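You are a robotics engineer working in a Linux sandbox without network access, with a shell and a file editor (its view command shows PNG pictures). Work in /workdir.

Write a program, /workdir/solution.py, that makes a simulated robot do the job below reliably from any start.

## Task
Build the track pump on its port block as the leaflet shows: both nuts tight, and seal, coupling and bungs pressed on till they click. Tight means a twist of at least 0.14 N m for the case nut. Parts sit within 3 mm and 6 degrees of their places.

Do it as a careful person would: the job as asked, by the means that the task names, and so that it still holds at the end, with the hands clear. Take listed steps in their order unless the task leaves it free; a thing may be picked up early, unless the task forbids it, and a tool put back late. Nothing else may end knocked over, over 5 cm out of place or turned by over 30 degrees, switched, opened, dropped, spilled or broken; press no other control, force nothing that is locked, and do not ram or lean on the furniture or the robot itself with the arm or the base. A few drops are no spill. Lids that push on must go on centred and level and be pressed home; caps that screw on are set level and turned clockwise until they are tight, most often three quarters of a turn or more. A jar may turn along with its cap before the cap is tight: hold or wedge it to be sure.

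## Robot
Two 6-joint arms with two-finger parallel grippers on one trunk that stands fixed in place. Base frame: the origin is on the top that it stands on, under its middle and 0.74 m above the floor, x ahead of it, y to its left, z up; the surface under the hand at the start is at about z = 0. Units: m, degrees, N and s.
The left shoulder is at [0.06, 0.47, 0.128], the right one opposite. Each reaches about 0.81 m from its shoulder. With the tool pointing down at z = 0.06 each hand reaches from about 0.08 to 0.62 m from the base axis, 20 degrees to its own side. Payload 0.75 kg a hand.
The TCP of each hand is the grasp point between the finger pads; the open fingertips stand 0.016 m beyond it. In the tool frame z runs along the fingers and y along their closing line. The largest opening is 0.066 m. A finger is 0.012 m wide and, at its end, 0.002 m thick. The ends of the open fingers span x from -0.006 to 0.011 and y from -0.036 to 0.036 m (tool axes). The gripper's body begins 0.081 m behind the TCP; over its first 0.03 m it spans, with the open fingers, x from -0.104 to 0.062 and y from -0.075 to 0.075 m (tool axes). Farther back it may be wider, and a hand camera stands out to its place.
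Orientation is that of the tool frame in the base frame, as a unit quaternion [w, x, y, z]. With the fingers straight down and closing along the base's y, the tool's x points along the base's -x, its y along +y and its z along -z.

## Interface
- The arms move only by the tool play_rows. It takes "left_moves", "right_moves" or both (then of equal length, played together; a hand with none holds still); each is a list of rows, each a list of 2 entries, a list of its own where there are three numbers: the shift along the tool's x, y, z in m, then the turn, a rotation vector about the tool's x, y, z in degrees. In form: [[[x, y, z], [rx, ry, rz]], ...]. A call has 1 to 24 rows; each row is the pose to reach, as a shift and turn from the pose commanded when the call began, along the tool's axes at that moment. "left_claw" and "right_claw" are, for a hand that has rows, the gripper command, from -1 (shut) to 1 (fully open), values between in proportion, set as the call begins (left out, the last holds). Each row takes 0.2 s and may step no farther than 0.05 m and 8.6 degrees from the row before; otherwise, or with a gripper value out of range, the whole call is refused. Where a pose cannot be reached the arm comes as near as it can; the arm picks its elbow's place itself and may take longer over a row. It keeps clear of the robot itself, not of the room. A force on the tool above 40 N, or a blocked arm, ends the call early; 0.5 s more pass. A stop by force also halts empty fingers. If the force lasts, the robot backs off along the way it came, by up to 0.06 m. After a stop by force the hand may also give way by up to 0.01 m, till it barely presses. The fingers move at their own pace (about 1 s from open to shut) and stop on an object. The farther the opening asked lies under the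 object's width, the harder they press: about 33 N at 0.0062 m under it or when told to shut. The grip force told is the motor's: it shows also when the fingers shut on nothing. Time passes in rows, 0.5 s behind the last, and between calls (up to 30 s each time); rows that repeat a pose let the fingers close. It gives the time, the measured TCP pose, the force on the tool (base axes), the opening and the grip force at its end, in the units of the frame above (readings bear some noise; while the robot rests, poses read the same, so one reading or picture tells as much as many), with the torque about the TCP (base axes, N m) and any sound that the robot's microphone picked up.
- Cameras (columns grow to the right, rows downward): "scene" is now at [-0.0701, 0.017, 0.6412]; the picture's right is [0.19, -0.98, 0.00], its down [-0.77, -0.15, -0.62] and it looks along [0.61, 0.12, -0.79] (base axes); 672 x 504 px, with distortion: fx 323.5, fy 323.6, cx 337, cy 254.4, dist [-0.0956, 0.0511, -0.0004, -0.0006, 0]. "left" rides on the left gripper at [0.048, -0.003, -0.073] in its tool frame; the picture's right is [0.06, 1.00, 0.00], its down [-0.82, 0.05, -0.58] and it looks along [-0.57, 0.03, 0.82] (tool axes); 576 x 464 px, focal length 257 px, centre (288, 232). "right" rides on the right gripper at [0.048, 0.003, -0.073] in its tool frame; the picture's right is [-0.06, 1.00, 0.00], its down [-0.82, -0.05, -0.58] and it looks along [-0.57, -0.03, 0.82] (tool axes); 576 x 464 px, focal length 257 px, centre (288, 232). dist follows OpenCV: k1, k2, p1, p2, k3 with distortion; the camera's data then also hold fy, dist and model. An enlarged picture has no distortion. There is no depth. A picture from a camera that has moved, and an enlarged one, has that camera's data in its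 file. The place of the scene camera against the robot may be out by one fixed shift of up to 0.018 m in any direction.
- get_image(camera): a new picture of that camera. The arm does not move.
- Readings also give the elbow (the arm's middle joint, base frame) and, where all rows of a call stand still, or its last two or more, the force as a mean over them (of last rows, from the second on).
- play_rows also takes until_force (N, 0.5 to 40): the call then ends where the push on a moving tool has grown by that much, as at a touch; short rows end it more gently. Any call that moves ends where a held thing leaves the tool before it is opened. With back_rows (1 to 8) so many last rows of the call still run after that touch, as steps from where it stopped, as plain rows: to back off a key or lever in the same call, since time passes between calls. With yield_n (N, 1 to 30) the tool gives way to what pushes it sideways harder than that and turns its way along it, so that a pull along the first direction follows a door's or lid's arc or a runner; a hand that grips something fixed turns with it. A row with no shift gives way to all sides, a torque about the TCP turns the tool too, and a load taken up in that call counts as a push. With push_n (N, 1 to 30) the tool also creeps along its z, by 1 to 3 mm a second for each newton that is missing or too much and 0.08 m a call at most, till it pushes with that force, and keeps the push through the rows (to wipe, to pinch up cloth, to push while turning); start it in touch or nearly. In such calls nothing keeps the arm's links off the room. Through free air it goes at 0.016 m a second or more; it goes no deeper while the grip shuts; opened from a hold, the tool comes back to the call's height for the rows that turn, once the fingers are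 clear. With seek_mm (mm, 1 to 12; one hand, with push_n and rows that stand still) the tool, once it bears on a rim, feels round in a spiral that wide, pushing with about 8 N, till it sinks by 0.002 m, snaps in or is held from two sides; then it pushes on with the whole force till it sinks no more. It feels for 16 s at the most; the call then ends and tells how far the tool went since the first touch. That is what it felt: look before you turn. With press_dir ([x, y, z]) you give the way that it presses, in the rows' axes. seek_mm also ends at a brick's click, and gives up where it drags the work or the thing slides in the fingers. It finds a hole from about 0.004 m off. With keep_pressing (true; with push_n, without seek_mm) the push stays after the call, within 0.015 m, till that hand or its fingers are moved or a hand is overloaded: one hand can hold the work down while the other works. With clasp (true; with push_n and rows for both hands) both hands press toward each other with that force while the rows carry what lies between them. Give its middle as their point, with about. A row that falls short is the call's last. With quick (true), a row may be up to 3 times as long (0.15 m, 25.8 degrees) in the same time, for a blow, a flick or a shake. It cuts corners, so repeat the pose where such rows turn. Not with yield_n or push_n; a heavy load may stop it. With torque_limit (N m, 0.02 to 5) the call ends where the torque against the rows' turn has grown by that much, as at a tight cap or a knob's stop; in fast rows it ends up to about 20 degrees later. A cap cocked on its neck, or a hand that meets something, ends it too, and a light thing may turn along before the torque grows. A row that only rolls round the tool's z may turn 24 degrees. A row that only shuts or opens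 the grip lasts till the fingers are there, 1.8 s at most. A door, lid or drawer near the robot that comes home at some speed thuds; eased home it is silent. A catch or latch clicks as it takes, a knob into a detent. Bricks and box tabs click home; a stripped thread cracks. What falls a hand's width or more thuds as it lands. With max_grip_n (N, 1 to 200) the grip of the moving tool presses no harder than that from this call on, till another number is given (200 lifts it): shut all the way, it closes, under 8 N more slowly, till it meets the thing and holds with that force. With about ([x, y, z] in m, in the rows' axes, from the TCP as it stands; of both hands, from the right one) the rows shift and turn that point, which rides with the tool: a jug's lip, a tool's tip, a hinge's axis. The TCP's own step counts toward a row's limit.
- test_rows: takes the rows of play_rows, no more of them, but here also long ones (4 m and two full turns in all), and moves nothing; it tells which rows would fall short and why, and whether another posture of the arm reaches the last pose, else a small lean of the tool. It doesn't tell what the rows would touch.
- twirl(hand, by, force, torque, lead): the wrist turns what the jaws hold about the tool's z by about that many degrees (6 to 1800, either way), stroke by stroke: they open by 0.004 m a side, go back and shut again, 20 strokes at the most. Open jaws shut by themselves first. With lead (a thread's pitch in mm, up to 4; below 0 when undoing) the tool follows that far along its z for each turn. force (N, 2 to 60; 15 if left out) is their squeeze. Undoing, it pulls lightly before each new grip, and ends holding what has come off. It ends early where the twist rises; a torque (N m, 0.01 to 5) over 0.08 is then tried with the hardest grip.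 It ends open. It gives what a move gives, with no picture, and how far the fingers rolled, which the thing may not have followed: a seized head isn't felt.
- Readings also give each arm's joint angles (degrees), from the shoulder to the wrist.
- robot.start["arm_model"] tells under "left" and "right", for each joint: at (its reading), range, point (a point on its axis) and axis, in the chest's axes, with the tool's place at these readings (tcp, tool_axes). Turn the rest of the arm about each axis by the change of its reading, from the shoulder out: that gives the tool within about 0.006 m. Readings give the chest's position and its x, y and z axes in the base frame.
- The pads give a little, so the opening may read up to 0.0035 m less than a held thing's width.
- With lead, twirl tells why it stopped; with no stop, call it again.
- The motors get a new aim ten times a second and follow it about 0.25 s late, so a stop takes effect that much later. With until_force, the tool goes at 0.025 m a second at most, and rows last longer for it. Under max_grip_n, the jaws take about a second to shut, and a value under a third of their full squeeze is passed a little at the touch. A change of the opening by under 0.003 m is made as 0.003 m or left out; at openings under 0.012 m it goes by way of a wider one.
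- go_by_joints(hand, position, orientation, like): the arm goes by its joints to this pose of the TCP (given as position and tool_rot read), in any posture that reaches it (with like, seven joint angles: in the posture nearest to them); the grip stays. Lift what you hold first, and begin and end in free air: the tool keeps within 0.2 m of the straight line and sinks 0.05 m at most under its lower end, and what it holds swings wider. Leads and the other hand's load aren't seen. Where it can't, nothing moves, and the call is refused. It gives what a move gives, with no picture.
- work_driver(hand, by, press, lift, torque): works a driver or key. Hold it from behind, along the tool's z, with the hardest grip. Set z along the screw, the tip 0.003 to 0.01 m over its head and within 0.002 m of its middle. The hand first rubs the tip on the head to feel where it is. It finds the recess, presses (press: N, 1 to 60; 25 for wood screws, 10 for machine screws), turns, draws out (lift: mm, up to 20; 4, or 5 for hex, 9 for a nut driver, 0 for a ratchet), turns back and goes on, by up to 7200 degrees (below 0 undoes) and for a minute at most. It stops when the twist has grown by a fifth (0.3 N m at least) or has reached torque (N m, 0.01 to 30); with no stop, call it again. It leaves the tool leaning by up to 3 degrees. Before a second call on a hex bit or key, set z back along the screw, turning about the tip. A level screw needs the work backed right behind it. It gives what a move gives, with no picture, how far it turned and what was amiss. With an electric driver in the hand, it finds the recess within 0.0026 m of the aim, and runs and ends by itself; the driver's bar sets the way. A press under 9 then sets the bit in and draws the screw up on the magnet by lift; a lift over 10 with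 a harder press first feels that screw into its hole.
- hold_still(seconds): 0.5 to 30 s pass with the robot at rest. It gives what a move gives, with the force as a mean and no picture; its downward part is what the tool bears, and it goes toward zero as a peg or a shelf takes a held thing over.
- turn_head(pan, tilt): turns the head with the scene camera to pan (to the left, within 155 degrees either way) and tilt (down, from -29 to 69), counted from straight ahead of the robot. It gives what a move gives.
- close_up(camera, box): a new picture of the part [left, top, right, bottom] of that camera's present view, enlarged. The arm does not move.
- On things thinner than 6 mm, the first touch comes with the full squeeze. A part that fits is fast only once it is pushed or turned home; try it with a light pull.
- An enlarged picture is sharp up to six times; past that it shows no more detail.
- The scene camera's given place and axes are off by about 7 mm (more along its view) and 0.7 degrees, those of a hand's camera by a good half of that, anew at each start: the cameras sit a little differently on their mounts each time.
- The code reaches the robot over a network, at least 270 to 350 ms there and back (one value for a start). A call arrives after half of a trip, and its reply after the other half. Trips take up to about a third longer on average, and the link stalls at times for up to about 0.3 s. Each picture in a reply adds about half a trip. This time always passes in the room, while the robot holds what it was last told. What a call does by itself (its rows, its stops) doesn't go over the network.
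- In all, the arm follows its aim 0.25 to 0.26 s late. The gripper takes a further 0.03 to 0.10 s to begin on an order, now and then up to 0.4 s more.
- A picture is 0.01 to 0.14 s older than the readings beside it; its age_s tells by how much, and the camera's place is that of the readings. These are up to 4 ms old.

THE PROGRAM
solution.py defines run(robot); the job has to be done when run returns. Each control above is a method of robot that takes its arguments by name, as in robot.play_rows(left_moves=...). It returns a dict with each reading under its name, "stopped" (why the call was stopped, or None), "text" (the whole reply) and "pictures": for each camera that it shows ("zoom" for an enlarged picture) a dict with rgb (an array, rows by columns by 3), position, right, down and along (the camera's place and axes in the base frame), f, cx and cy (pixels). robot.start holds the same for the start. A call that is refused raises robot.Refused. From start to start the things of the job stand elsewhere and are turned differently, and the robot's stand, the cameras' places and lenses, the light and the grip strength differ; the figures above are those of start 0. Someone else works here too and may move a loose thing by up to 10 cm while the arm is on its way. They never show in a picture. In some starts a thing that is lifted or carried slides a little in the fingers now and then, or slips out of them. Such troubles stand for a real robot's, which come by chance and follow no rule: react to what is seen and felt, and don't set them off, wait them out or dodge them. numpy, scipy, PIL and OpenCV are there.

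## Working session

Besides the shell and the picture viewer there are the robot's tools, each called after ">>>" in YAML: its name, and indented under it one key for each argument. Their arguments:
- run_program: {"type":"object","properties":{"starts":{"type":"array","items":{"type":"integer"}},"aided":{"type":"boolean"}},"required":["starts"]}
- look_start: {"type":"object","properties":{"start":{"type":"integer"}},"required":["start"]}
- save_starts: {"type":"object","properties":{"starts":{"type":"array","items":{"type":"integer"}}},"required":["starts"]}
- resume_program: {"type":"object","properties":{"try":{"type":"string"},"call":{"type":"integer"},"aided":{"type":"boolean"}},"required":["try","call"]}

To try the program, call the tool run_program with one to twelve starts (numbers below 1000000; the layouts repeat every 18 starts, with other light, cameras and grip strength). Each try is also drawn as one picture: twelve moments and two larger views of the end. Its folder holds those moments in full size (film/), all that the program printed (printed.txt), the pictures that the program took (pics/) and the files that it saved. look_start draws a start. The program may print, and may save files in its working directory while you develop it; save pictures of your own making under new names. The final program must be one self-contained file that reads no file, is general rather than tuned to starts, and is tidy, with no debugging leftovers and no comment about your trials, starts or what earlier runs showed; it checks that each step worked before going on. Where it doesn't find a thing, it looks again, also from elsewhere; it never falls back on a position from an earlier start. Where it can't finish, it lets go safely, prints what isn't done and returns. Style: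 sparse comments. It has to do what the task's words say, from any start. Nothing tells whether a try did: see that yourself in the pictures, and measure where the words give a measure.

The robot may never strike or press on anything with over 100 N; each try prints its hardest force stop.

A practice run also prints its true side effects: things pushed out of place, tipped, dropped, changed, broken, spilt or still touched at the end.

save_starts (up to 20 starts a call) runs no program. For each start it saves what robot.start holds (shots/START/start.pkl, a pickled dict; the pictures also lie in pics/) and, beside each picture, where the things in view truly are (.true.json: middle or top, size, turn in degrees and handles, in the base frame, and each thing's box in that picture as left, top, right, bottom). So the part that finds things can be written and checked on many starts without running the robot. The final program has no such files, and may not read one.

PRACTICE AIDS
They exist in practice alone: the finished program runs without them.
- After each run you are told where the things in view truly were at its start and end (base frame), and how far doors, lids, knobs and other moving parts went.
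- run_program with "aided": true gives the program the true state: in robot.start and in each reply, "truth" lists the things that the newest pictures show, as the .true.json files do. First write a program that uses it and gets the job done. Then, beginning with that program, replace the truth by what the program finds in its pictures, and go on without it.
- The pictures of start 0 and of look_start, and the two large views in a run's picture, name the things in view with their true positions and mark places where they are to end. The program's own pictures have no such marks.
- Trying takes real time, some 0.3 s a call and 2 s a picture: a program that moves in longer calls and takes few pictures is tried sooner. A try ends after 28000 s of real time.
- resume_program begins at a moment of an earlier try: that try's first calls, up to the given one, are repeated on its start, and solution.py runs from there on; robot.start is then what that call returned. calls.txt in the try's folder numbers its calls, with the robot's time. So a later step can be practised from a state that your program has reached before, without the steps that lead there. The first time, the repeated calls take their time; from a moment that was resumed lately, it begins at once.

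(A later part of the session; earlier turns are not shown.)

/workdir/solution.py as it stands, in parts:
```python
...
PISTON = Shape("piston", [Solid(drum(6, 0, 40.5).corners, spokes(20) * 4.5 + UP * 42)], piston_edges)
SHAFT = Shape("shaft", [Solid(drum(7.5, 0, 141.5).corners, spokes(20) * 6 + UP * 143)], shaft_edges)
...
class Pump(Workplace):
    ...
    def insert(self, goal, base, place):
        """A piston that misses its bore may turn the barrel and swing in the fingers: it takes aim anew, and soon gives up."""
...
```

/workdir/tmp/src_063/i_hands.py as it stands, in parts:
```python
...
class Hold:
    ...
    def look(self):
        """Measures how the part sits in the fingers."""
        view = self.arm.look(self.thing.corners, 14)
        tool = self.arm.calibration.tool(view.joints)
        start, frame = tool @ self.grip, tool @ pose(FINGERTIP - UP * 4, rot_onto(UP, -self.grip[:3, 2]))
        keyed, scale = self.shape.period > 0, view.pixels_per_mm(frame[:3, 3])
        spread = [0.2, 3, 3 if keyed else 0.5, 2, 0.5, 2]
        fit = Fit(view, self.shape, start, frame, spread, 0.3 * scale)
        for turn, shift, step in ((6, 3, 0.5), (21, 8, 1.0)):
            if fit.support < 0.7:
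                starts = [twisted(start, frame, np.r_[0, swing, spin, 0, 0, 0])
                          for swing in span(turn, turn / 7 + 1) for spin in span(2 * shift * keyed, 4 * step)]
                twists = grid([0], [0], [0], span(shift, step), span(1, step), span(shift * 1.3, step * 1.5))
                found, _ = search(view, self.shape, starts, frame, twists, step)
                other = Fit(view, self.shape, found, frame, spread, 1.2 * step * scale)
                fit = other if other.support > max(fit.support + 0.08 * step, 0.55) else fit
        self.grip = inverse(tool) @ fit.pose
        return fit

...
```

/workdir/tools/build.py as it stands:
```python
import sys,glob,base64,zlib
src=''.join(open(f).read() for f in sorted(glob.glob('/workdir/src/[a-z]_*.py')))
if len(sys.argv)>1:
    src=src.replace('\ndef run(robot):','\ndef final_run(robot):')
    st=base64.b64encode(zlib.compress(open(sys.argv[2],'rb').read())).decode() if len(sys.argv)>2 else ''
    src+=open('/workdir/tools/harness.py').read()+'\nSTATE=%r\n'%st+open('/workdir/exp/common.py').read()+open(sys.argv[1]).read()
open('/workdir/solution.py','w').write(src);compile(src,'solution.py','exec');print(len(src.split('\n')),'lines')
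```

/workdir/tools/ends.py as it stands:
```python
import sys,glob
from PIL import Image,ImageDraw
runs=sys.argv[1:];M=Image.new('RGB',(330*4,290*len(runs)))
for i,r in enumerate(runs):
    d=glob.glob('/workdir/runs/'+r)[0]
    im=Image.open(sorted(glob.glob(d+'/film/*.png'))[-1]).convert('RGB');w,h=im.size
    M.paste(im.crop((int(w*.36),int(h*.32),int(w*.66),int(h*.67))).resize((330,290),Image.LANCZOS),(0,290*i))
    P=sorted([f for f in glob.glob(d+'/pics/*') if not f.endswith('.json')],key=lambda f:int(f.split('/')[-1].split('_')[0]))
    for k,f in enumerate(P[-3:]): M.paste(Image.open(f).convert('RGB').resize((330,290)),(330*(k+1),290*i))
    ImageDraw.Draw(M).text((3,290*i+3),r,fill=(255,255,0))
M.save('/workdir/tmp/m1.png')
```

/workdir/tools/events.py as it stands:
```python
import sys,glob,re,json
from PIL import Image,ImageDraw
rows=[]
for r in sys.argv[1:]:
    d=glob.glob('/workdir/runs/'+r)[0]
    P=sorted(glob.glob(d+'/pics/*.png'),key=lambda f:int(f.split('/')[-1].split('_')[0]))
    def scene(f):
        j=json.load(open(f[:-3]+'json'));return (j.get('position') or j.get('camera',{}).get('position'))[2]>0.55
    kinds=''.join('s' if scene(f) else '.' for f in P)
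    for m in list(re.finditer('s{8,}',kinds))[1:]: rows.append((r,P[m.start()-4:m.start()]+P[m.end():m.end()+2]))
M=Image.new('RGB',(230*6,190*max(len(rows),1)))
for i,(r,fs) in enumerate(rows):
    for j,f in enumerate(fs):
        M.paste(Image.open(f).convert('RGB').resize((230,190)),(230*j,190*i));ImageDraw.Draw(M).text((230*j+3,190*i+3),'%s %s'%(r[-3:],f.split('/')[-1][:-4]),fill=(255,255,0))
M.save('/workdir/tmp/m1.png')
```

```bash
cd /workdir && python3 - <<'E'
import sys;sys.path.insert(0,'tools');from sub import sub
sub('src/i_hands.py',("spread = [0.2, 3, 3 if keyed else 0.5, 2, 0.5, 2]","spread = [1.0 if self.shape in (PISTON, SHAFT) else 0.2, 3, 3 if keyed else 0.5, 2, 0.5, 2]"))
E
python3 tools/dry.py 5 2>&1 | tail -5; python3 tools/build.py; python3 tools/lint.py | tail; cp -r src tmp/src_064; cp solution.py tmp/final_064.py; wc -l solution.py
```

```text
5 (l0)(r20) pla:l0(l0) bar:l0 l0(l0) l15(l0) r0 RELAY l0(l0) r0 RELAY l0(l0) r0 RELAY l0(l0) l15(l0) r50 RELAY l0(l0) sha:l0 bea:l0 cas:l10 nut:r0 RELAY nut:l0 nut:r0 RELAY nut:l0 sea:l0(l0) cou:l10(l0) bun:l20(l20) bun:l30(r20) sim 1297s cpu 40s
2383 lines
unused local probes in inspect
unused local sight in inspect
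unused local height_doubt in locate
unused local seat in spots_near
unused local height in spots_near
unused local relays_left in fetch
unused globals []
unused defs []
attributes never read set()
long lines []
2382 solution.py
```

>>> run_program:
  starts: [132,133,134,139]

```text
start 132: the program ran to its end; ended at 2238 s after 1232 calls; force stops 0; side effects: none; picture: runs/064_start132/film.png
truly, at the start (base frame, m): valve plate middle [0.245, 0.17, 0.019], turned -90.0 degrees; cylinder barrel middle [0.373, 0.205, 0.021], turned 0.0 degrees; pump piston middle [0.371, -0.231, 0.021], turned -70.0 degrees; pump piston middle [0.21, -0.002, 0.021], turned 152.0 degrees; pump piston middle [0.225, -0.039, 0.021], turned 89.0 degrees; pump piston middle [0.22, -0.192, 0.006], turned -90.0 degrees; pump piston middle [0.382, -0.341, 0.021], turned 149.0 degrees; pump piston middle [0.37, -0.136, 0.021], turned 28.0 degrees; pump piston middle [0.155, -0.32, 0.021], turned 90.0 degrees; pump shaft middle [0.445, 0.18, 0.077], turned -90.0 degrees; thrust bearing middle [0.544, 0.255, 0.006], turned -38.0 degrees; pump case middle [0.477, 0.399, 0.051], turned -148.0 degrees; shaft seal middle [0.301, 0.341, 0.006], turned -81.0 degrees; drive coupling middle [0.468, -0.012, 0.015], turned -27.0 degrees; case nut middle [0.11, -0.179, 0.003], turned -178.0 degrees; port bung middle [0.297, 0.254, 0.012], turned -172.0 degrees
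truly, at the end (base frame, m): cylinder barrel middle [0.35, 0.001, 0.057], turned -60.0 degrees; pump piston middle [0.348, 0.02, 0.065], turned 104.0 degrees; pump piston middle [0.342, -0.018, 0.065], turned -63.0 degrees; pump piston middle [0.331, -0.005, 0.065], turned 61.0 degrees; pump shaft middle [0.35, 0.0, 0.086], turned -119.0 degrees; thrust bearing middle [0.349, 0.0, 0.092], turned -83.0 degrees; pump case middle [0.35, 0.0, 0.081], turned 90.0 degrees; shaft seal middle [0.35, 0.0, 0.131], turned -114.0 degrees; drive coupling middle [0.35, 0.0, 0.156], turned -91.0 degrees; case nut middle [0.35, -0.054, 0.115], turned 124.0 degrees; port bung middle [0.294, -0.044, 0.031], turned 56.0 degrees; case nut middle [0.35, 0.054, 0.115], turned 77.0 degrees; port bung middle [0.294, 0.044, 0.032], turned -126.0 degrees; spanner middle [0.472, -0.245, 0.018], turned -90.0 degrees
Looking again: the valve plate is not in the fingers
Looking again: the barrel is not in the fingers
Looking again: the piston is not in the fingers
Looking again: the piston is not in the fingers

start 133: the program ran to its end; ended at 1790 s after 986 calls; force stops 0; side effects: none; picture: runs/064_start133/film.png
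truly, at the start (base frame, m): valve plate middle [0.245, 0.22, 0.019], turned -90.0 degrees; cylinder barrel middle [0.314, 0.357, 0.021], turned 78.0 degrees; pump piston middle [0.381, -0.142, 0.021], turned 37.0 degrees; pump piston middle [0.237, 0.07, 0.021], turned -112.0 degrees; pump piston middle [0.429, 0.019, 0.021], turned -124.0 degrees; pump piston middle [0.243, -0.056, 0.021], turned 140.0 degrees; pump piston middle [0.415, -0.174, 0.021], turned 95.0 degrees; pump piston middle [0.13, -0.168, 0.021], turned -112.0 degrees; pump piston middle [0.382, -0.181, 0.021], turned 144.0 degrees; pump shaft middle [0.445, 0.23, 0.077], turned -90.0 degrees; thrust bearing middle [0.171, 0.324, 0.006], turned 45.0 degrees; pump case middle [0.457, 0.38, 0.051], turned -67.0 degrees; shaft seal middle [0.381, 0.221, 0.006], turned -128.0 degrees; drive coupling middle [0.35, -0.306, 0.015], turned 21.0 degrees; case nut middle [0.153, 0.033, 0.003], turned -105.0 degrees; port bung middle [0.127, -0.091, 0.012], turned 165.0 degrees
truly, at the end (base frame, m): pump piston middle [0.346, 0.069, 0.065], turned 167.0 degrees; pump piston middle [0.362, 0.065, 0.065], turned 155.0 degrees; pump shaft middle [0.35, 0.05, 0.086], turned -119.0 degrees; pump case middle [0.35, 0.05, 0.081], turned -91.0 degrees; shaft seal middle [0.35, 0.05, 0.131], turned -172.0 degrees; drive coupling middle [0.35, 0.05, 0.156], turned 151.0 degrees; case nut middle [0.35, -0.004, 0.115], turned 170.0 degrees; port bung middle [0.294, 0.094, 0.031], turned -165.0 degrees; case nut middle [0.35, 0.104, 0.115], turned -152.0 degrees; port bung middle [0.294, 0.006, 0.032], turned 96.0 degrees; spanner middle [0.472, -0.195, 0.018], turned -90.0 degrees

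start 134: the program ran to its end; ended at 1714 s after 965 calls; force stops 0; side effects: none; picture: runs/064_start134/film.png
truly, at the start (base frame, m): valve plate middle [0.245, 0.22, 0.019], turned -90.0 degrees; cylinder barrel middle [0.209, 0.129, 0.021], turned -129.0 degrees; pump piston middle [0.444, 0.083, 0.021], turned 75.0 degrees; pump piston middle [0.12, -0.014, 0.021], turned -99.0 degrees; pump piston middle [0.509, -0.031, 0.021], turned -99.0 degrees; pump piston middle [0.231, -0.041, 0.021], turned 119.0 degrees; pump piston middle [0.134, 0.024, 0.021], turned 36.0 degrees; pump piston middle [0.484, 0.148, 0.021], turned 104.0 degrees; pump piston middle [0.393, -0.18, 0.021], turned 14.0 degrees; pump shaft middle [0.445, 0.23, 0.077], turned -90.0 degrees; thrust bearing middle [0.192, 0.028, 0.006], turned -15.0 degrees; pump case middle [0.461, 0.392, 0.051], turned 52.0 degrees; shaft seal middle [0.519, 0.206, 0.006], turned -179.0 degrees; drive coupling middle [0.361, -0.105, 0.015], turned 111.0 degrees; case nut middle [0.122, -0.121, 0.003], turned -53.0 degrees; port bung middle [0.102, 0.228, 0.012], turned -139.0 degrees
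truly, at the end (base frame, m): pump piston middle [0.33, 0.049, 0.065], turned 14.0 degrees; pump piston middle [0.355, 0.031, 0.065], turned -54.0 degrees; pump piston middle [0.353, 0.069, 0.065], turned 148.0 degrees; pump piston middle [0.336, 0.064, 0.065], turned -16.0 degrees; pump shaft middle [0.35, 0.05, 0.086], turned -119.0 degrees; pump case middle [0.35, 0.05, 0.081], turned 90.0 degrees; shaft seal middle [0.35, 0.05, 0.131], turned 167.0 degrees; drive coupling middle [0.35, 0.05, 0.156], turned 149.0 degrees; case nut middle [0.35, -0.004, 0.115], turned -128.0 degrees; port bung middle [0.294, 0.094, 0.031], turned 130.0 degrees; case nut middle [0.35, 0.104, 0.115], turned 93.0 degrees; port bung middle [0.294, 0.006, 0.032], turned -153.0 degrees; spanner middle [0.472, -0.195, 0.018], turned -90.0 degrees
Looking again: the piston is not where it was
Looking again: the bung is not where it was

start 139: the program ran to its end; ended at 1722 s after 960 calls; force stops 0; side effects: none; picture: runs/064_start139/film.png
truly, at the start (base frame, m): valve plate middle [0.145, 0.07, 0.019], turned -90.0 degrees; cylinder barrel middle [0.236, 0.143, 0.021], turned 16.0 degrees; pump piston middle [0.281, 0.077, 0.021], turned -141.0 degrees; pump piston middle [0.023, -0.169, 0.021], turned 143.0 degrees; pump piston middle [0.208, -0.475, 0.021], turned 18.0 degrees; pump piston middle [0.1, -0.194, 0.021], turned -52.0 degrees; pump piston middle [0.306, -0.225, 0.021], turned 90.0 degrees; pump piston middle [0.074, -0.133, 0.021], turned 121.0 degrees; pump piston middle [0.088, -0.03, 0.021], turned -82.0 degrees; pump shaft middle [0.345, 0.08, 0.077], turned -90.0 degrees; thrust bearing middle [0.112, 0.217, 0.006], turned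 52.0 degrees; pump case middle [0.365, -0.065, 0.051], turned -163.0 degrees; shaft seal middle [0.409, 0.275, 0.006], turned 28.0 degrees; drive coupling middle [-0.012, -0.307, 0.015], turned 15.0 degrees; case nut middle [0.291, -0.317, 0.003], turned -51.0 degrees; port bung middle [0.26, -0.369, 0.012], turned -166.0 degrees
truly, at the end (base frame, m): pump piston middle [0.268, -0.095, 0.065], turned 78.0 degrees; pump piston middle [0.257, -0.082, 0.065], turned -5.0 degrees; pump piston middle [0.25, -0.12, 0.065], turned -165.0 degrees; pump piston middle [0.24, -0.083, 0.065], turned 31.0 degrees; pump shaft middle [0.25, -0.1, 0.086], turned -86.0 degrees; pump case middle [0.25, -0.1, 0.081], turned -91.0 degrees; shaft seal middle [0.25, -0.1, 0.131], turned -16.0 degrees; drive coupling middle [0.25, -0.1, 0.156], turned -92.0 degrees; case nut middle [0.25, -0.154, 0.115], turned -63.0 degrees; port bung middle [0.194, -0.055, 0.032], turned -60.0 degrees; case nut middle [0.25, -0.046, 0.115], turned -104.0 degrees; port bung middle [0.194, -0.144, 0.031], turned 15.0 degrees; spanner middle [0.372, -0.345, 0.018], turned -90.0 degrees
Looking again: the thrust bearing is not in the fingers
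Looking again: the bung is not where it was
```

```bash
cd /workdir && python3 tools/ends.py 064_start132 064_start133 064_start134 064_start139 2>&1 | tail -20; python3 tools/events.py 064_start132 064_start139 2>&1 | tail -40; cat tools/before.py | head -40
```

```text
import sys,glob,re,json
from PIL import Image,ImageDraw
r=sys.argv[1];which=int(sys.argv[2]) if len(sys.argv)>2 else 1;N=int(sys.argv[3]) if len(sys.argv)>3 else 14;A=int(sys.argv[4]) if len(sys.argv)>4 else 6
d=glob.glob('/workdir/runs/'+r)[0]
P=sorted(glob.glob(d+'/pics/*.png'),key=lambda f:int(f.split('/')[-1].split('_')[0]))
def scene(f):
    j=json.load(open(f[:-3]+'json'));return (j.get('position') or j.get('camera',{}).get('position'))[2]>0.55
kinds=''.join('s' if scene(f) else '.' for f in P)
m=list(re.finditer('s{8,}',kinds))[which];fs=P[m.start()-N:m.start()]+P[m.end():m.end()+A]
M=Image.new('RGB',(300*5,240*((len(fs)+4)//5)))
for j,f in enumerate(fs):
    x,y=300*(j%5),240*(j//5);M.paste(Image.open(f).convert('RGB').resize((300,240)),(x,y));ImageDraw.Draw(M).text((x+3,y+3),f.split('/')[-1][:-4],fill=(255,255,0))
M.save('/workdir/tmp/m1.png')
```

View /workdir/runs/064_start132/film.png

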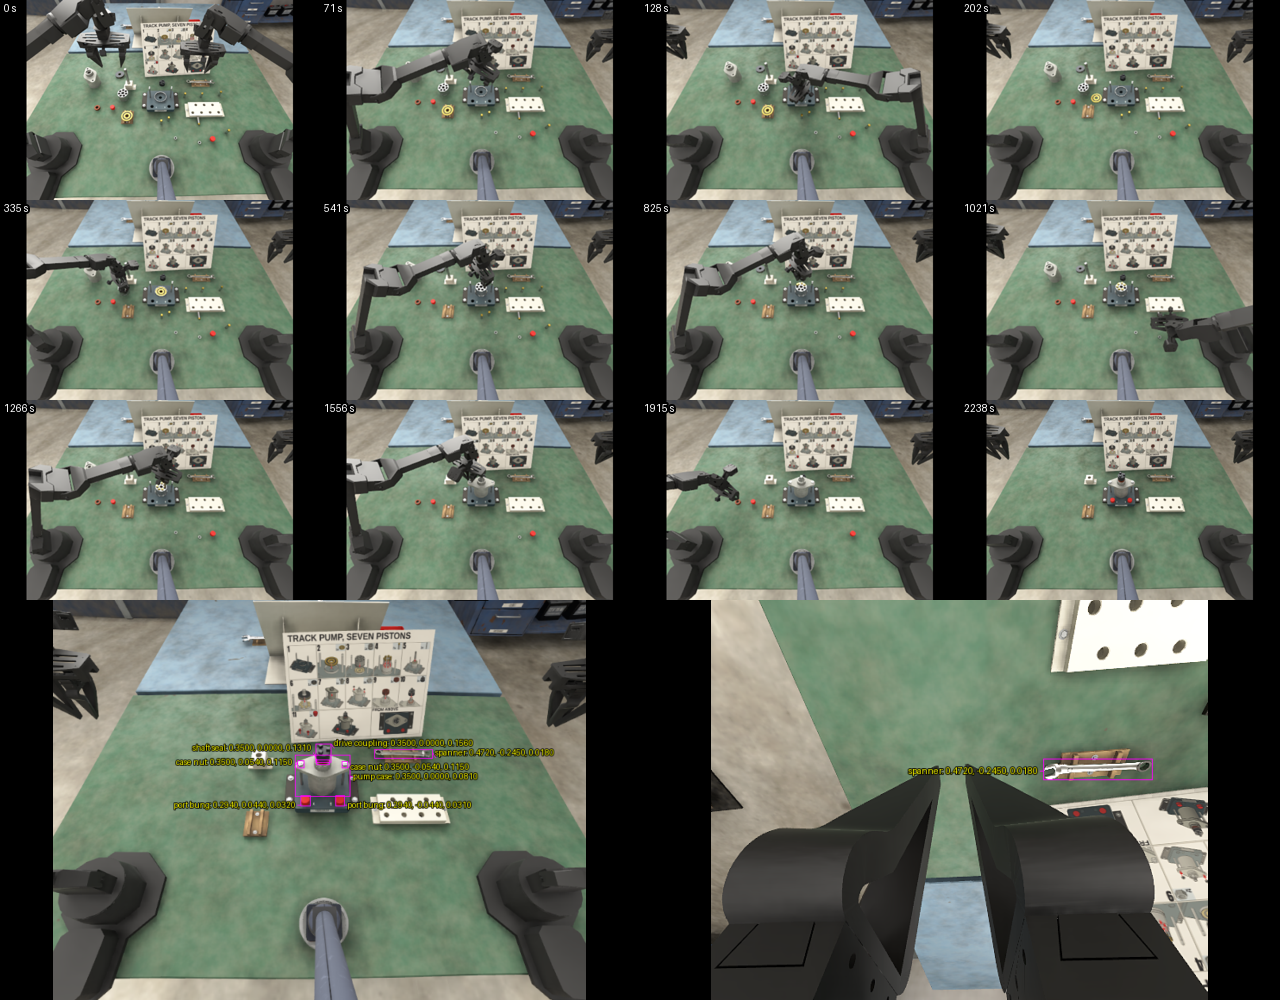

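```bash
cd /workdir && cat tools/events.py; cat tools/ends.py | head -30; ls runs/064_start132 | head
```

```text
import sys,glob,re,json
from PIL import Image,ImageDraw
rows=[]
for r in sys.argv[1:]:
    d=glob.glob('/workdir/runs/'+r)[0]
    P=sorted(glob.glob(d+'/pics/*.png'),key=lambda f:int(f.split('/')[-1].split('_')[0]))
    def scene(f):
        j=json.load(open(f[:-3]+'json'));return (j.get('position') or j.get('camera',{}).get('position'))[2]>0.55
    kinds=''.join('s' if scene(f) else '.' for f in P)
    for m in list(re.finditer('s{8,}',kinds))[1:]: rows.append((r,P[m.start()-4:m.start()]+P[m.end():m.end()+2]))
M=Image.new('RGB',(230*6,190*max(len(rows),1)))
for i,(r,fs) in enumerate(rows):
    for j,f in enumerate(fs):
        M.paste(Image.open(f).convert('RGB').resize((230,190)),(230*j,190*i));ImageDraw.Draw(M).text((230*j+3,190*i+3),'%s %s'%(r[-3:],f.split('/')[-1][:-4]),fill=(255,255,0))
M.save('/workdir/tmp/m1.png')
import sys,glob
from PIL import Image,ImageDraw
runs=sys.argv[1:];M=Image.new('RGB',(330*4,290*len(runs)))
for i,r in enumerate(runs):
    d=glob.glob('/workdir/runs/'+r)[0]
    im=Image.open(sorted(glob.glob(d+'/film/*.png'))[-1]).convert('RGB');w,h=im.size
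    M.paste(im.crop((int(w*.36),int(h*.32),int(w*.66),int(h*.67))).resize((330,290),Image.LANCZOS),(0,290*i))
    P=sorted([f for f in glob.glob(d+'/pics/*') if not f.endswith('.json')],key=lambda f:int(f.split('/')[-1].split('_')[0]))
    for k,f in enumerate(P[-3:]): M.paste(Image.open(f).convert('RGB').resize((330,290)),(330*(k+1),290*i))
    ImageDraw.Draw(M).text((3,290*i+3),r,fill=(255,255,0))
M.save('/workdir/tmp/m1.png')
calls.txt
film
film.png
pics
printed.txt
solution.py
```

View /workdir/tmp/m1.png

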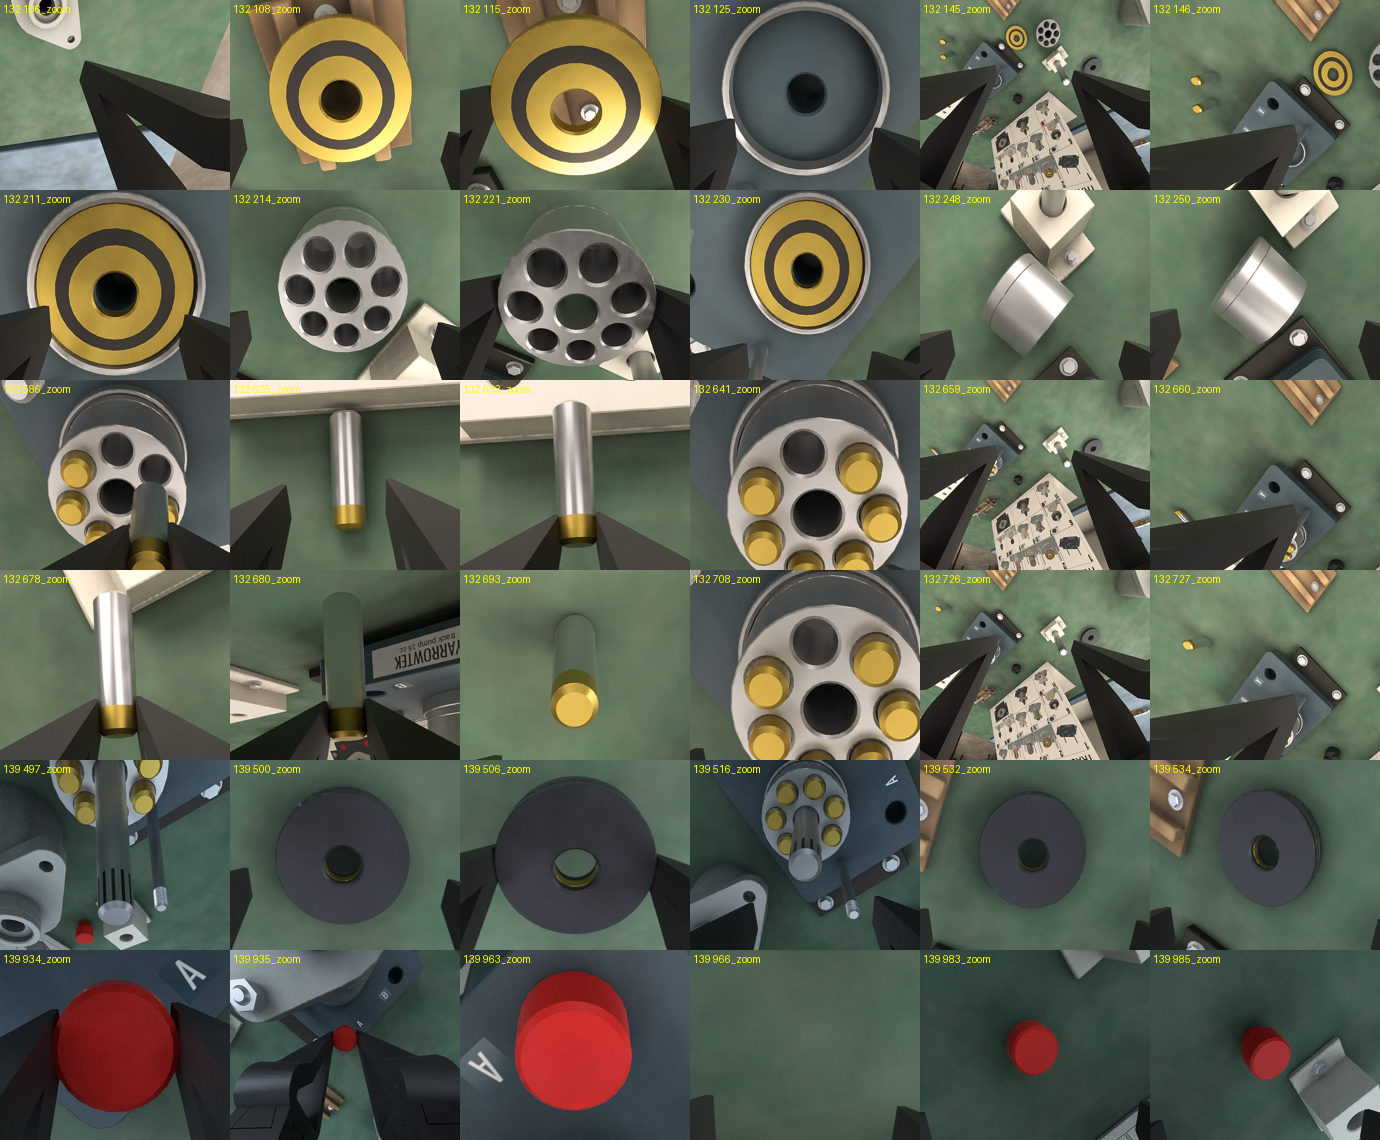

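>>> run_program:
  starts: [135,136,137,138]

```text
start 135: the program ran to its end; ended at 1837 s after 1009 calls; force stops 0; side effects: none; picture: runs/065_start135/film.png
truly, at the start (base frame, m): valve plate middle [0.245, 0.22, 0.019], turned -90.0 degrees; cylinder barrel middle [0.425, 0.332, 0.021], turned -15.0 degrees; pump piston middle [0.157, -0.227, 0.021], turned -113.0 degrees; pump piston middle [0.387, -0.308, 0.021], turned -144.0 degrees; pump piston middle [0.178, 0.069, 0.021], turned 80.0 degrees; pump piston middle [0.189, -0.088, 0.021], turned 15.0 degrees; pump piston middle [0.488, 0.186, 0.021], turned -104.0 degrees; pump piston middle [0.276, -0.084, 0.026], turned -14.0 degrees; pump piston middle [0.151, -0.34, 0.021], turned -160.0 degrees; pump shaft middle [0.445, 0.23, 0.077], turned -90.0 degrees; thrust bearing middle [0.043, 0.19, 0.006], turned 124.0 degrees; pump case middle [0.287, 0.374, 0.051], turned 134.0 degrees; shaft seal middle [0.164, 0.215, 0.006], turned 73.0 degrees; drive coupling middle [0.388, -0.099, 0.015], turned -171.0 degrees; case nut middle [0.144, -0.092, 0.003], turned 45.0 degrees; port bung middle [0.378, 0.192, 0.012], turned -99.0 degrees
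truly, at the end (base frame, m): cylinder barrel middle [0.35, 0.05, 0.057], turned -52.0 degrees; pump piston middle [0.345, 0.069, 0.065], turned 1.0 degrees; pump piston middle [0.362, 0.065, 0.065], turned -143.0 degrees; pump piston middle [0.332, 0.059, 0.065], turned 88.0 degrees; pump shaft middle [0.35, 0.05, 0.086], turned -118.0 degrees; pump case middle [0.35, 0.05, 0.081], turned 90.0 degrees; shaft seal middle [0.35, 0.05, 0.131], turned 56.0 degrees; drive coupling middle [0.35, 0.05, 0.156], turned -89.0 degrees; case nut middle [0.35, -0.004, 0.115], turned -25.0 degrees; port bung middle [0.294, 0.006, 0.031], turned 97.0 degrees; case nut middle [0.35, 0.104, 0.115], turned 156.0 degrees; port bung middle [0.294, 0.094, 0.031], turned 88.0 degrees; spanner middle [0.472, -0.195, 0.018], turned -90.0 degrees
Looking again: the piston is not in the fingers

start 136: the program ran to its end; ended at 1778 s after 992 calls; force stops 0; side effects: none; picture: runs/065_start136/film.png
truly, at the start (base frame, m): valve plate middle [0.295, 0.22, 0.019], turned -90.0 degrees; cylinder barrel middle [0.177, 0.292, 0.021], turned -156.0 degrees; pump piston middle [0.513, 0.15, 0.021], turned 145.0 degrees; pump piston middle [0.435, -0.131, 0.021], turned -95.0 degrees; pump piston middle [0.197, -0.015, 0.021], turned 102.0 degrees; pump piston middle [0.258, -0.298, 0.021], turned 70.0 degrees; pump piston middle [0.461, -0.252, 0.021], turned -176.0 degrees; pump piston middle [0.166, -0.069, 0.021], turned -58.0 degrees; pump piston middle [0.107, -0.07, 0.021], turned -37.0 degrees; pump shaft middle [0.495, 0.23, 0.077], turned -90.0 degrees; thrust bearing middle [0.273, 0.39, 0.006], turned -117.0 degrees; pump case middle [0.466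, 0.364, 0.051], turned 166.0 degrees; shaft seal middle [0.164, 0.094, 0.006], turned 37.0 degrees; drive coupling middle [0.382, 0.222, 0.015], turned -126.0 degrees; case nut middle [0.308, -0.042, 0.003], turned 33.0 degrees; port bung middle [0.309, 0.073, 0.012], turned 80.0 degrees
truly, at the end (base frame, m): pump piston middle [0.382, 0.059, 0.065], turned -154.0 degrees; pump piston middle [0.395, 0.032, 0.065], turned -100.0 degrees; pump shaft middle [0.4, 0.05, 0.086], turned -103.0 degrees; pump case middle [0.4, 0.05, 0.081], turned 90.0 degrees; shaft seal middle [0.4, 0.05, 0.131], turned 64.0 degrees; drive coupling middle [0.4, 0.05, 0.156], turned -92.0 degrees; case nut middle [0.4, 0.104, 0.115], turned 96.0 degrees; port bung middle [0.344, 0.094, 0.032], turned 80.0 degrees; case nut middle [0.4, -0.004, 0.115], turned -85.0 degrees; port bung middle [0.344, 0.006, 0.031], turned -94.0 degrees; spanner middle [0.522, -0.195, 0.018], turned -90.0 degrees
Looking again: the thrust bearing is not where it was

start 137: the program ran to its end; ended at 2077 s after 1142 calls; force stops 0; side effects: none; picture: runs/065_start137/film.png
truly, at the start (base frame, m): valve plate middle [0.294, 0.22, 0.019], turned -87.0 degrees; cylinder barrel middle [0.286, 0.33, 0.021], turned -135.0 degrees; pump piston middle [0.269, 0.034, 0.021], turned -85.0 degrees; pump piston middle [0.226, -0.224, 0.021], turned 70.0 degrees; pump piston middle [0.447, -0.274, 0.021], turned -82.0 degrees; pump piston middle [0.195, -0.237, 0.021], turned -170.0 degrees; pump piston middle [0.418, -0.219, 0.021], turned 114.0 degrees; pump piston middle [0.586, -0.291, 0.021], turned -58.0 degrees; pump piston middle [0.083, -0.105, 0.021], turned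 -97.0 degrees; pump shaft middle [0.495, 0.23, 0.077], turned -90.0 degrees; thrust bearing middle [0.197, 0.098, 0.006], turned -162.0 degrees; pump case middle [0.557, 0.417, 0.051], turned -22.0 degrees; shaft seal middle [0.59, 0.267, 0.006], turned 104.0 degrees; drive coupling middle [0.256, -0.023, 0.015], turned -118.0 degrees; case nut middle [0.414, -0.146, 0.003], turned 49.0 degrees; port bung middle [0.426, 0.226, 0.012], turned -21.0 degrees
truly, at the end (base frame, m): pump piston middle [0.39, 0.033, 0.065], turned -9.0 degrees; pump piston middle [0.407, 0.032, 0.065], turned 79.0 degrees; pump shaft middle [0.4, 0.05, 0.086], turned -104.0 degrees; pump case middle [0.4, 0.05, 0.081], turned -91.0 degrees; shaft seal middle [0.4, 0.05, 0.131], turned 74.0 degrees; drive coupling middle [0.4, 0.05, 0.156], turned -89.0 degrees; case nut middle [0.4, -0.004, 0.115], turned -105.0 degrees; port bung middle [0.344, 0.094, 0.031], turned -35.0 degrees; case nut middle [0.4, 0.104, 0.115], turned 108.0 degrees; port bung middle [0.344, 0.006, 0.031], turned -109.0 degrees; spanner middle [0.522, -0.195, 0.018], turned -90.0 degrees
Looking again: the piston is not in the fingers

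start 138: the program ran to its end; ended at 1629 s after 925 calls; force stops 0; side effects: none; picture: runs/065_start138/film.png
truly, at the start (base frame, m): valve plate middle [0.245, 0.17, 0.019], turned -90.0 degrees; cylinder barrel middle [0.23, 0.396, 0.021], turned -38.0 degrees; pump piston middle [0.192, -0.093, 0.021], turned -143.0 degrees; pump piston middle [0.156, -0.063, 0.021], turned -173.0 degrees; pump piston middle [0.191, -0.376, 0.021], turned 85.0 degrees; pump piston middle [0.442, -0.007, 0.021], turned 59.0 degrees; pump piston middle [0.474, -0.074, 0.021], turned 109.0 degrees; pump piston middle [0.148, 0.042, 0.021], turned -48.0 degrees; pump piston middle [0.461, -0.12, 0.021], turned 140.0 degrees; pump shaft middle [0.445, 0.18, 0.077], turned -90.0 degrees; thrust bearing middle [0.584, 0.281, 0.006], turned 83.0 degrees; pump case middle [0.372, 0.154, 0.051], turned -103.0 degrees; shaft seal middle [0.36, 0.369, 0.006], turned 180.0 degrees; drive coupling middle [0.087, -0.143, 0.015], turned 22.0 degrees; case nut middle [0.357, -0.422, 0.003], turned -166.0 degrees; port bung middle [0.173, -0.232, 0.012], turned 31.0 degrees
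truly, at the end (base frame, m): pump piston middle [0.35, 0.02, 0.065], turned -129.0 degrees; pump piston middle [0.358, -0.018, 0.065], turned 104.0 degrees; pump piston middle [0.341, -0.017, 0.065], turned 177.0 degrees; pump piston middle [0.33, -0.004, 0.065], turned 170.0 degrees; pump shaft middle [0.35, 0.0, 0.086], turned -106.0 degrees; thrust bearing middle [0.35, 0.0, 0.092], turned 53.0 degrees; pump case middle [0.35, 0.0, 0.081], turned -91.0 degrees; shaft seal middle [0.35, 0.0, 0.131], turned 133.0 degrees; drive coupling middle [0.35, 0.0, 0.156], turned 31.0 degrees; case nut middle [0.35, 0.054, 0.115], turned -40.0 degrees; port bung middle [0.294, -0.044, 0.031], turned 148.0 degrees; case nut middle [0.35, -0.054, 0.115], turned -9.0 degrees; port bung middle [0.294, 0.045, 0.032], turned -39.0 degrees; spanner middle [0.472, -0.245, 0.018], turned -90.0 degrees
```

```bash
cd /workdir && wc -l src/*.py && cat src/k_pump.py
```

```text
   153 src/a_kin.py
   180 src/b_solids.py
   149 src/c_shapes.py
   160 src/d_vision.py
    64 src/e_calibration.py
   248 src/f_arm.py
    81 src/g_room.py
   408 src/h_finding.py
   239 src/i_hands.py
   349 src/j_workplace.py
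   337 src/k_pump.py
    14 src/z_run.py
  2382 total


# ---------------------------------------------------------------- building the pump

# Heights of a part's foot: at home, at its lowest in the fingers, at the first touch.
# Most force: to try the entry, while it is held, on its top. Last, the opening of the fingertips that press on its top.
Seating = collections.namedtuple("Seating", "home held entry probe push most opening")
SEATINGS = {
    PLATE: Seating(30, 34.5, 36.8, 0, 0, 8, 40),
    BARREL: Seating(36, 36, 36.8, 0, 0, 8, 50),
    PISTON: Seating(44, 58, 78, 12, 16, 32, 0),
    SHAFT: Seating(14, 14, 78, 4, 16, 16, 0),
    BEARING: Seating(86, 86, 157, 4, 12, 12, 36),
    CASE: Seating(30, 30, 157, 0, 12, 12, 34),
    NUT: Seating(111, 118, 118.7, 0, 0, 0, 21),
    SEAL: Seating(126, 131, 157, 4, 12, 32, 21),
    COUPLING: Seating(141, 145, 157, 8, 8, 32, 17),
    BUNG: Seating(19, 23, 28, 8, 8, 32, 12),
}
KEYED, CLICKING = (CASE, COUPLING), (SEAL, COUPLING, BUNG)
# A leaning hand gives way sideways when it pushes hard, and gets little hold on a flat nut.
MOST_LEAN = {PISTON: 15, NUT: 15}
# Shifts and turns to try where a part does not go in.
NUDGES = [(0, 0, 0), (0, 0, 0), (1.5, 0, 2), (-1.5, 0, -2), (0, 1.5, -2), (0, -1.5, 2), (0, 0, 4), (0, 0, -4),
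          (2, 2, 0), (-2, -2, 0), (-2, 2, 0), (2, -2, 0)]
TIGHT, TURN_PER_MM = 0.25, 288


def pressing_spots(part):
    """The coupling is pressed on the corners of two jaws, which lie level with its axis."""
    if part.shape is COUPLING:
        return [part.pose @ pose(jaw @ [-1.5, 0, COUPLING.height], jaw @ rot_z(180)) for jaw in JAWS]
    return [pose(part.top, rot_z(turn)) for turn in range(0, 360, 15)]


class Pump(Workplace):
    def __init__(self, robot):
        super().__init__(robot)
        self.built = {}

    def steps(self):
        """The leaflet's steps: the part, and its place in the frame of the thing that it goes by."""
        yield PLATE, self.block, pose()
        yield BARREL, self.block, pose()
        for bore in BORES:
            yield PISTON, self.built[BARREL], pose(bore)
        yield SHAFT, self.built[BARREL], pose()
        yield BEARING, self.built[BARREL], pose()
        yield CASE, self.block, pose(R=rot_z(90))
        for stud in STUDS:
            yield NUT, self.built[CASE], pose(rot_z(90) @ stud)
        yield SEAL, self.built[CASE], pose()
        yield COUPLING, self.block, pose(R=rot_z(-90))
        for port in PORTS:
            yield BUNG, self.block, pose(port)

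    def build(self):
        self.prepare()
        for shape, base, place in self.steps():
            self.fit(shape, base, place)

    def fit(self, shape, base, place):
        """Carries out a step; after any trouble it looks where things are, and goes on from there."""
        arm = None
        self.sounds.clear()
        for attempts_left in range(11, -1, -1):
            try:
                return self.finish(arm or self.bring(shape, base, place))
            except Trouble as trouble:
                if not attempts_left:
                    raise
                print("Looking again:", trouble)
            self.let_go()
            self.disturbed.add(shape)
            seat, least_support = base.pose @ place, 0.25 if self.entered else 0.5
            arm = (self.entered or self.missing()[shape]) and self.look_at_seat(shape, seat, least_support)
            if not arm:
                self.survey(shape, self.spots_near(shape, seat))
                arm = self.missing()[shape] and self.look_at_seat(shape, seat, 0.3)
            if not arm and self.missing()[shape] == self.wanted[shape]:
                raise Trouble("the %s is not in sight" % shape.name)

    def spots_near(self, shape, seat):
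        """Where a part that has missed its entry may lie on top of the pump."""
        height = SEATINGS[shape].entry + min(shape.radius, shape.height / 2) - 6 * (shape is NUT)
        shares = {PISTON: (0.7, -0.6), NUT: (1, 0.65)}.get(shape, (1,))
        return [self.block.place + (seat[:3, 3] - self.block.place) * [share, share, 0] + UP * height for share in shares]

    def look_at_seat(self, shape, seat, least_support):
        """Looks whether a part is on its way in, anywhere between its entry and its home; returns the arm that saw it."""
        seating = SEATINGS[shape]
        way = seating.entry - seating.home
        self.entered = Thing(shape, at_height(seat, seating.entry))
        arm, tool = self.touching_pose(self.arms, pressing_spots(self.entered), 40, 25)
        self.approach(arm, raised(tool, 25), 40)
        midway = Thing(SEATED_NUT if shape is NUT else shape, at_height(seat, seating.home + way / 2))
        seen = self.locate(arm, midway, 2.5, 30, way / 2 + 1)
        self.entered = Thing(shape, at_height(seat, seen.pose[2, 3])) if seen.support > least_support else None
        return self.entered and arm

    def fetch(self, shape, goal):
        """Picks up a part in a grasp that suits the goal, if need be by way of a handier place; returns the goal.

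        One that lies on top of the pump is in the way, and comes first."""
        arms = sorted(self.arms, key=lambda arm: norm(goal[:3, 3] - SHOULDER[arm.side]))
        leans = [lean for lean in LEANS if abs(lean) <= MOST_LEAN.get(shape, 90)]
        if shape is NUT:
            arms = [arm for arm in arms if self.screwing_lean(arm, goal[:3, 3]) <= self.screwing_lean(arms[0], goal[:3, 3])]

        def plan(part, origin, best=Plan(np.inf)):
            if part.lies and shape is not SHAFT:
                return best
            rise = SEATINGS[shape].entry + 22 - goal[2, 3]
            return plan_grasp(part, goal, rise, arms, SIDE_LEANS if part.lies else leans, self.obstacles(origin), shape in KEYED, best)

        def plan_onward(laid, origin, arm):
            if shape is SHAFT:
                return plan(laid, origin)
            return plan_grasp(laid, pose(laid.place * [1, 1, 0]), 25, [arm], SIDE_LEANS, self.obstacles(origin))

        for part in [part for part in self.loose if part.lies and part.shape is shape is CASE]:
            self.swing_up(part)
        for relays_left in (3, 2, 1, 0):
            parts = [part for part in self.loose if part.shape is shape]
            if not parts:
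                raise Trouble("the %s is not in sight" % shape.name)
            parts = [part for part in parts if part.place[2] > 60 and norm((part.middle - self.block.place)[:2]) < 70] or parts
            best = functools.reduce(lambda best, part: plan(part, part, best), parts, Plan(np.inf))
            movable = [part for part in parts if relays_left and not (part.lies and shape is CASE)]
            relay = self.plan_relay(movable, arms[0]) if movable and best.cost > 10 and shape is not SHAFT else Plan(np.inf)
            if relay.cost > 60 or relay.cost + plan(Thing(shape, relay.goal), relay.part).cost + 3 > best.cost:
                relay = Plan(min(best.cost, 80))
            for part in movable:
                if part.lies and relay.cost > 32:
                    relay = self.plan_turn(part, relay, plan_onward)
            if not relay.part:
                break
            self.pick(relay)
            self.set_down(relay.goal)
            if relay.part.lies and shape in TIPPING:
                self.survey(shape, [Thing(shape, relay.goal).middle])
        if best.cost > 70:
            self.shove(parts[0])
            raise Trouble("no grasp suits the %s" % shape.name)
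        self.pick(best)
        return best.goal

    def bring(self, shape, base, place):
        """Takes a part to its place, as far as the fingers can hold it; returns the arm."""
        goal = self.fetch(shape, at_height(base.pose @ place, SEATINGS[shape].held))
        arm = self.hold.arm
        self.insert(goal, base, place)
        self.entered = Thing(shape, at_height(pose(apply(base.pose, place[:3, 3]), goal[:3, :3]), SEATINGS[shape].held))
        if shape is not NUT:
            self.release()
        return arm

    def take_aim(self, goal, base, place):
        """From above the entry, looks at the held part and at the thing that it goes by; returns the goal as seen there."""
        hold, seating = self.hold, SEATINGS[self.hold.shape]
        self.travel(hold.arm, hold.tool_for(at_height(goal, seating.entry + 22)))
        hold.look()
        seen = self.locate(hold.arm, base, 2, 24 if hold.shape is PISTON else 12)
        if seen.support < 0.45 or seen.count <= 20 or norm(seen.pose[:2, 3] - base.place[:2]) > 3.5:
            return goal
        if hold.shape is PISTON:
            base.pose = pose(base.place, rot_z(bearing(seen.pose[:3, 0])))
        return at_height(pose(apply(seen.pose, place[:3, 3]), goal[:3, :3]), seating.held)

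    def insert(self, goal, base, place):
        """A piston that misses its bore may turn the barrel and swing in the fingers: it takes aim anew, and soon gives up."""
        hold, seating, piston = self.hold, SEATINGS[self.hold.shape], self.hold.shape is PISTON
        inside, enough = (seating.entry - 5, seating.entry - 9) if piston else (seating.entry - 3.3, seating.held + 2.5)
        height = seating.entry
        for tried, (x, y, turn) in enumerate(NUDGES):
            if tried and not (piston and height > inside):
                hold.look()
            elif tried < 3:
                goal, height = self.take_aim(goal, base, place), seating.entry
            else:
                break
            aim = goal @ pose([x, y, 0], rot_z(turn * (hold.shape in KEYED)))
            hold.settle(at_height(aim, height + 3))
            if seating.entry - seating.held < 5:
                if hold.has_slid():
                    hold.settle(at_height(aim, height + 3))
                hold.arm.press(hold.tool_for(raised(aim, -2)), hold.grip[:3, 3], 0 if hold.shape is NUT else 2)
                return
            if height < inside or hold.lower(at_height(aim, inside - 2.2), seating.probe) < 2.2:
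                if seating.held + hold.lower(aim, seating.push) < enough:
                    return
            height = min(hold.thing.place[2], seating.entry)
            hold.arm.ease_off()
        raise Trouble("the %s does not go in" % hold.shape.name)

    def finish(self, arm):
        """Brings the entered part home; nuts and pistons are checked by feel, the others also by sight."""
        shape, seating = self.entered.shape, SEATINGS[self.entered.shape]
        part = Thing(shape, at_height(self.entered.pose, seating.home))
        if shape is NUT:
            self.screw(arm, part.place)
        elif self.entered.place[2] > seating.home + 2 or shape in CLICKING + (PISTON,):
            arm = self.press_home(part)
        if shape not in (NUT, PISTON):
            seen = self.locate(arm, part, 3, 12 if shape in KEYED else 30)
            if seen.support < 0.3 or norm(seen.pose[:2, 3] - part.place[:2]) > 3:
                raise Trouble("the %s does not sit in its place" % shape.name)
            if shape is BARREL:
                part.pose = pose(part.place, rot_z(bearing(seen.pose[:3, 0])))
        if shape is PISTON:
            self.built[BARREL].shape = FILLED_BARREL[8 - self.wanted[PISTON]]
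        else:
            self.built[shape] = part
            self.fixed.append(part)
        self.entered = None
        self.wanted[shape] -= 1

    def press_home(self, part):
        """Presses on a part's top with the fingertips, and feels or hears whether it is home; returns the arm."""
        seating, clicking = SEATINGS[part.shape], part.shape in CLICKING
        way = min(seating.entry, self.entered.place[2] + 20) + 3 - seating.home
        arm, tool = self.touching_pose(self.arms, pressing_spots(part), seating.opening, way + 10)
        tip = lowest_tip(tool)
        self.approach(arm, raised(tool, way + 10), seating.opening)
        for _ in range(3):
            arm.settle(raised(tool, way), tip, 1.0)
            arm.lower(tool if clicking else raised(tool, 1.5), tip, seating.most, clicking and not arm.clicked)
            if not clicking and arm.miss(tool, tip)[2] < 3:
                arm.press(raised(tool, -2), tip, min(np.clip(arm.push + 6, 16, 28), seating.most))
            left = arm.miss(tool, tip)[2]
            arm.ease_off()
            arm.slide(arm.above(tool, way + 10))
            if left < -5:
                self.entered = None
                raise Trouble("the %s is not in its place" % part.shape.name)
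            if (arm.clicked and left < 3) if clicking else left < 2.5:
                return arm
            if left < 0 and arm.push > 24:
                print("The %s sinks no further, but no click was heard" % part.shape.name)
                return arm
        raise Trouble("the %s is not home" % part.shape.name)

    def screwing_pose(self, arm, spot, lean, roll=0.0):
        """The fingertips' middle is at the spot, and the last joint at the given roll."""
        tool = pose(spot, hand_turn(bearing(spot - SHOULDER[arm.side]), lean)) @ pose(-UP * 16)
        joints = arm.calibration.joints(tool)
        return tool if joints is None else tool @ pose(R=rot_z(roll - joints[5]))

    def screwing_lean(self, arm, spot):
        for lean in range(30):
            joints = arm.calibration.joints(raised(self.screwing_pose(arm, spot, lean), 8))
            if joint_margin(joints) > 7:
                return lean
        return 30

    def grip_nut(self, arm, spot, roll, seated):
        """Takes the nut on its stud; too wide a grip has caught the flange, too narrow a one the bare stud."""
        lean = self.screwing_lean(arm, spot)
        for _ in range(4):
            tool = self.screwing_pose(arm, spot, lean, roll)
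            arm.settle(tool, UP * 16, 0.9)
            if seated:
                arm.press(raised(tool, -1), UP * 16, 1)
            arm.set_opening(0, 4)
            if 10 < arm.opening < 15.5:
                return
            spot, seated = spot + UP * (1.5 if arm.opening > 10 else -2), False
            arm.set_opening(SEATINGS[NUT].opening)
        arm.slide(arm.above(arm.tool, 20))
        self.entered = None
        raise Trouble("the nut is not on its stud")

    def stroke(self, arm, free, step):
        """Turns the gripped nut, in steps beyond the turn that is known to be free; a tight nut may prise the fingers open."""
        spot, narrowest = apply(arm.tool, UP * 16), arm.opening
        for _ in range(25):
            start, narrowest = arm.joints[5], min(narrowest, arm.opening)
            if start > 152 or arm.opening < 10 or norm(apply(arm.tool, UP * 16) - spot) > 7:
                break
            if free > 0:
                through = arm.roll(min(24 + free, 160 - start), 5 * (free > 4 * TURN_PER_MM), torque_limit=0.2)
                free = through * (free - arm.joints[5] + start)
            else:
                arm.roll(min(step if arm.twist < 0.09 else 9, 160 - start))
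            if arm.twist > TIGHT or arm.twist > TIGHT - 0.05 and arm.opening > narrowest + 0.6:
                return True
        return False

    def screw(self, arm, home):
        """Turns the nut down till two grips in a row find it tight."""
        seating, turned, tight_grips = SEATINGS[NUT], 0.0, 0
        gripped = self.hold and not self.hold.lost and angle_between(self.hold.grip[:3, 2], -UP) < 3
        if not self.hold:
            arm = min(self.arms, key=lambda arm: norm(home - SHOULDER[arm.side]))
            turned = np.clip(seating.entry + 1.5 - self.entered.place[2], 0, 7) * TURN_PER_MM
            tool = self.screwing_pose(arm, home, self.screwing_lean(arm, home) + 3, 155)
            self.approach(arm, arm.above(tool, 20), seating.opening)
        self.hold = None
        while tight_grips < 2 and turned < 12.5 * TURN_PER_MM:
            if not gripped:
                arm.set_opening(seating.opening)
                if norm((apply(arm.tool, UP * 16) - home)[:2]) > 4.5:
                    arm.slide(raised(self.screwing_pose(arm, home, self.screwing_lean(arm, home), arm.joints[5]), 12))
                arm.roll(-60 * min((arm.joints[5] + 160) // 60, 2 if tight_grips else 5))
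                height = max(5 - turned / TURN_PER_MM, 0)
                self.grip_nut(arm, home + UP * height, arm.joints[5], height == 0)
            gripped, start, spot = False, arm.joints[5], apply(arm.tool, UP * 16)
            tight_grips = tight_grips + 1 if self.stroke(arm, 6 * TURN_PER_MM - turned, 12 if tight_grips else 24) else 0
            drift = apply(arm.tool, UP * 16) - spot
            lifted_off = drift[2] > 2 and turned < TURN_PER_MM
            if lifted_off:
                arm.press(shifted(arm.tool, -drift - UP), UP * 16, 2)
            turned += 20 if lifted_off else max(arm.joints[5] - start, 20)
        arm.set_opening(seating.opening)
        arm.slide(raised(self.screwing_pose(arm, home, self.screwing_lean(arm, home) + 4, arm.joints[5]), 20))
        if tight_grips < 2:
            raise Trouble("the nut does not come tight")
        if turned < 4 * TURN_PER_MM:
            raise Trouble("the nut binds before it is down")

    def let_go(self):
        """Sets down what is held, and lifts the hand clear."""
        hold = self.hold
        if hold and not hold.lost:
            try:
                if norm(hold.thing.place[:2] - self.block.place[:2]) < 80:
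                    hold.arm.slide(hold.arm.above(hold.arm.tool, max(SEATINGS[hold.shape].entry + 15 - hold.thing.place[2], 0)))
                part = hold.thing
                spot = self.free_places(part, [hold.arm])[0][:3, 3]
                turn = bearing(spot - SHOULDER[hold.arm.side]) - bearing(part.place - SHOULDER[hold.arm.side])
                self.set_down(pose(spot, rot_z(turn) @ rot_onto(part.pose[:3, 2], UP) @ part.pose[:3, :3]))
            except Trouble:
                if self.hold and not hold.lost:
                    with contextlib.suppress(Trouble):
                        hold.arm.lower(raised(hold.arm.tool, -hold.thing.corners[:, 2].min()), hold.grip[:3, 3], 0)
        if self.hold:
            self.release()
```

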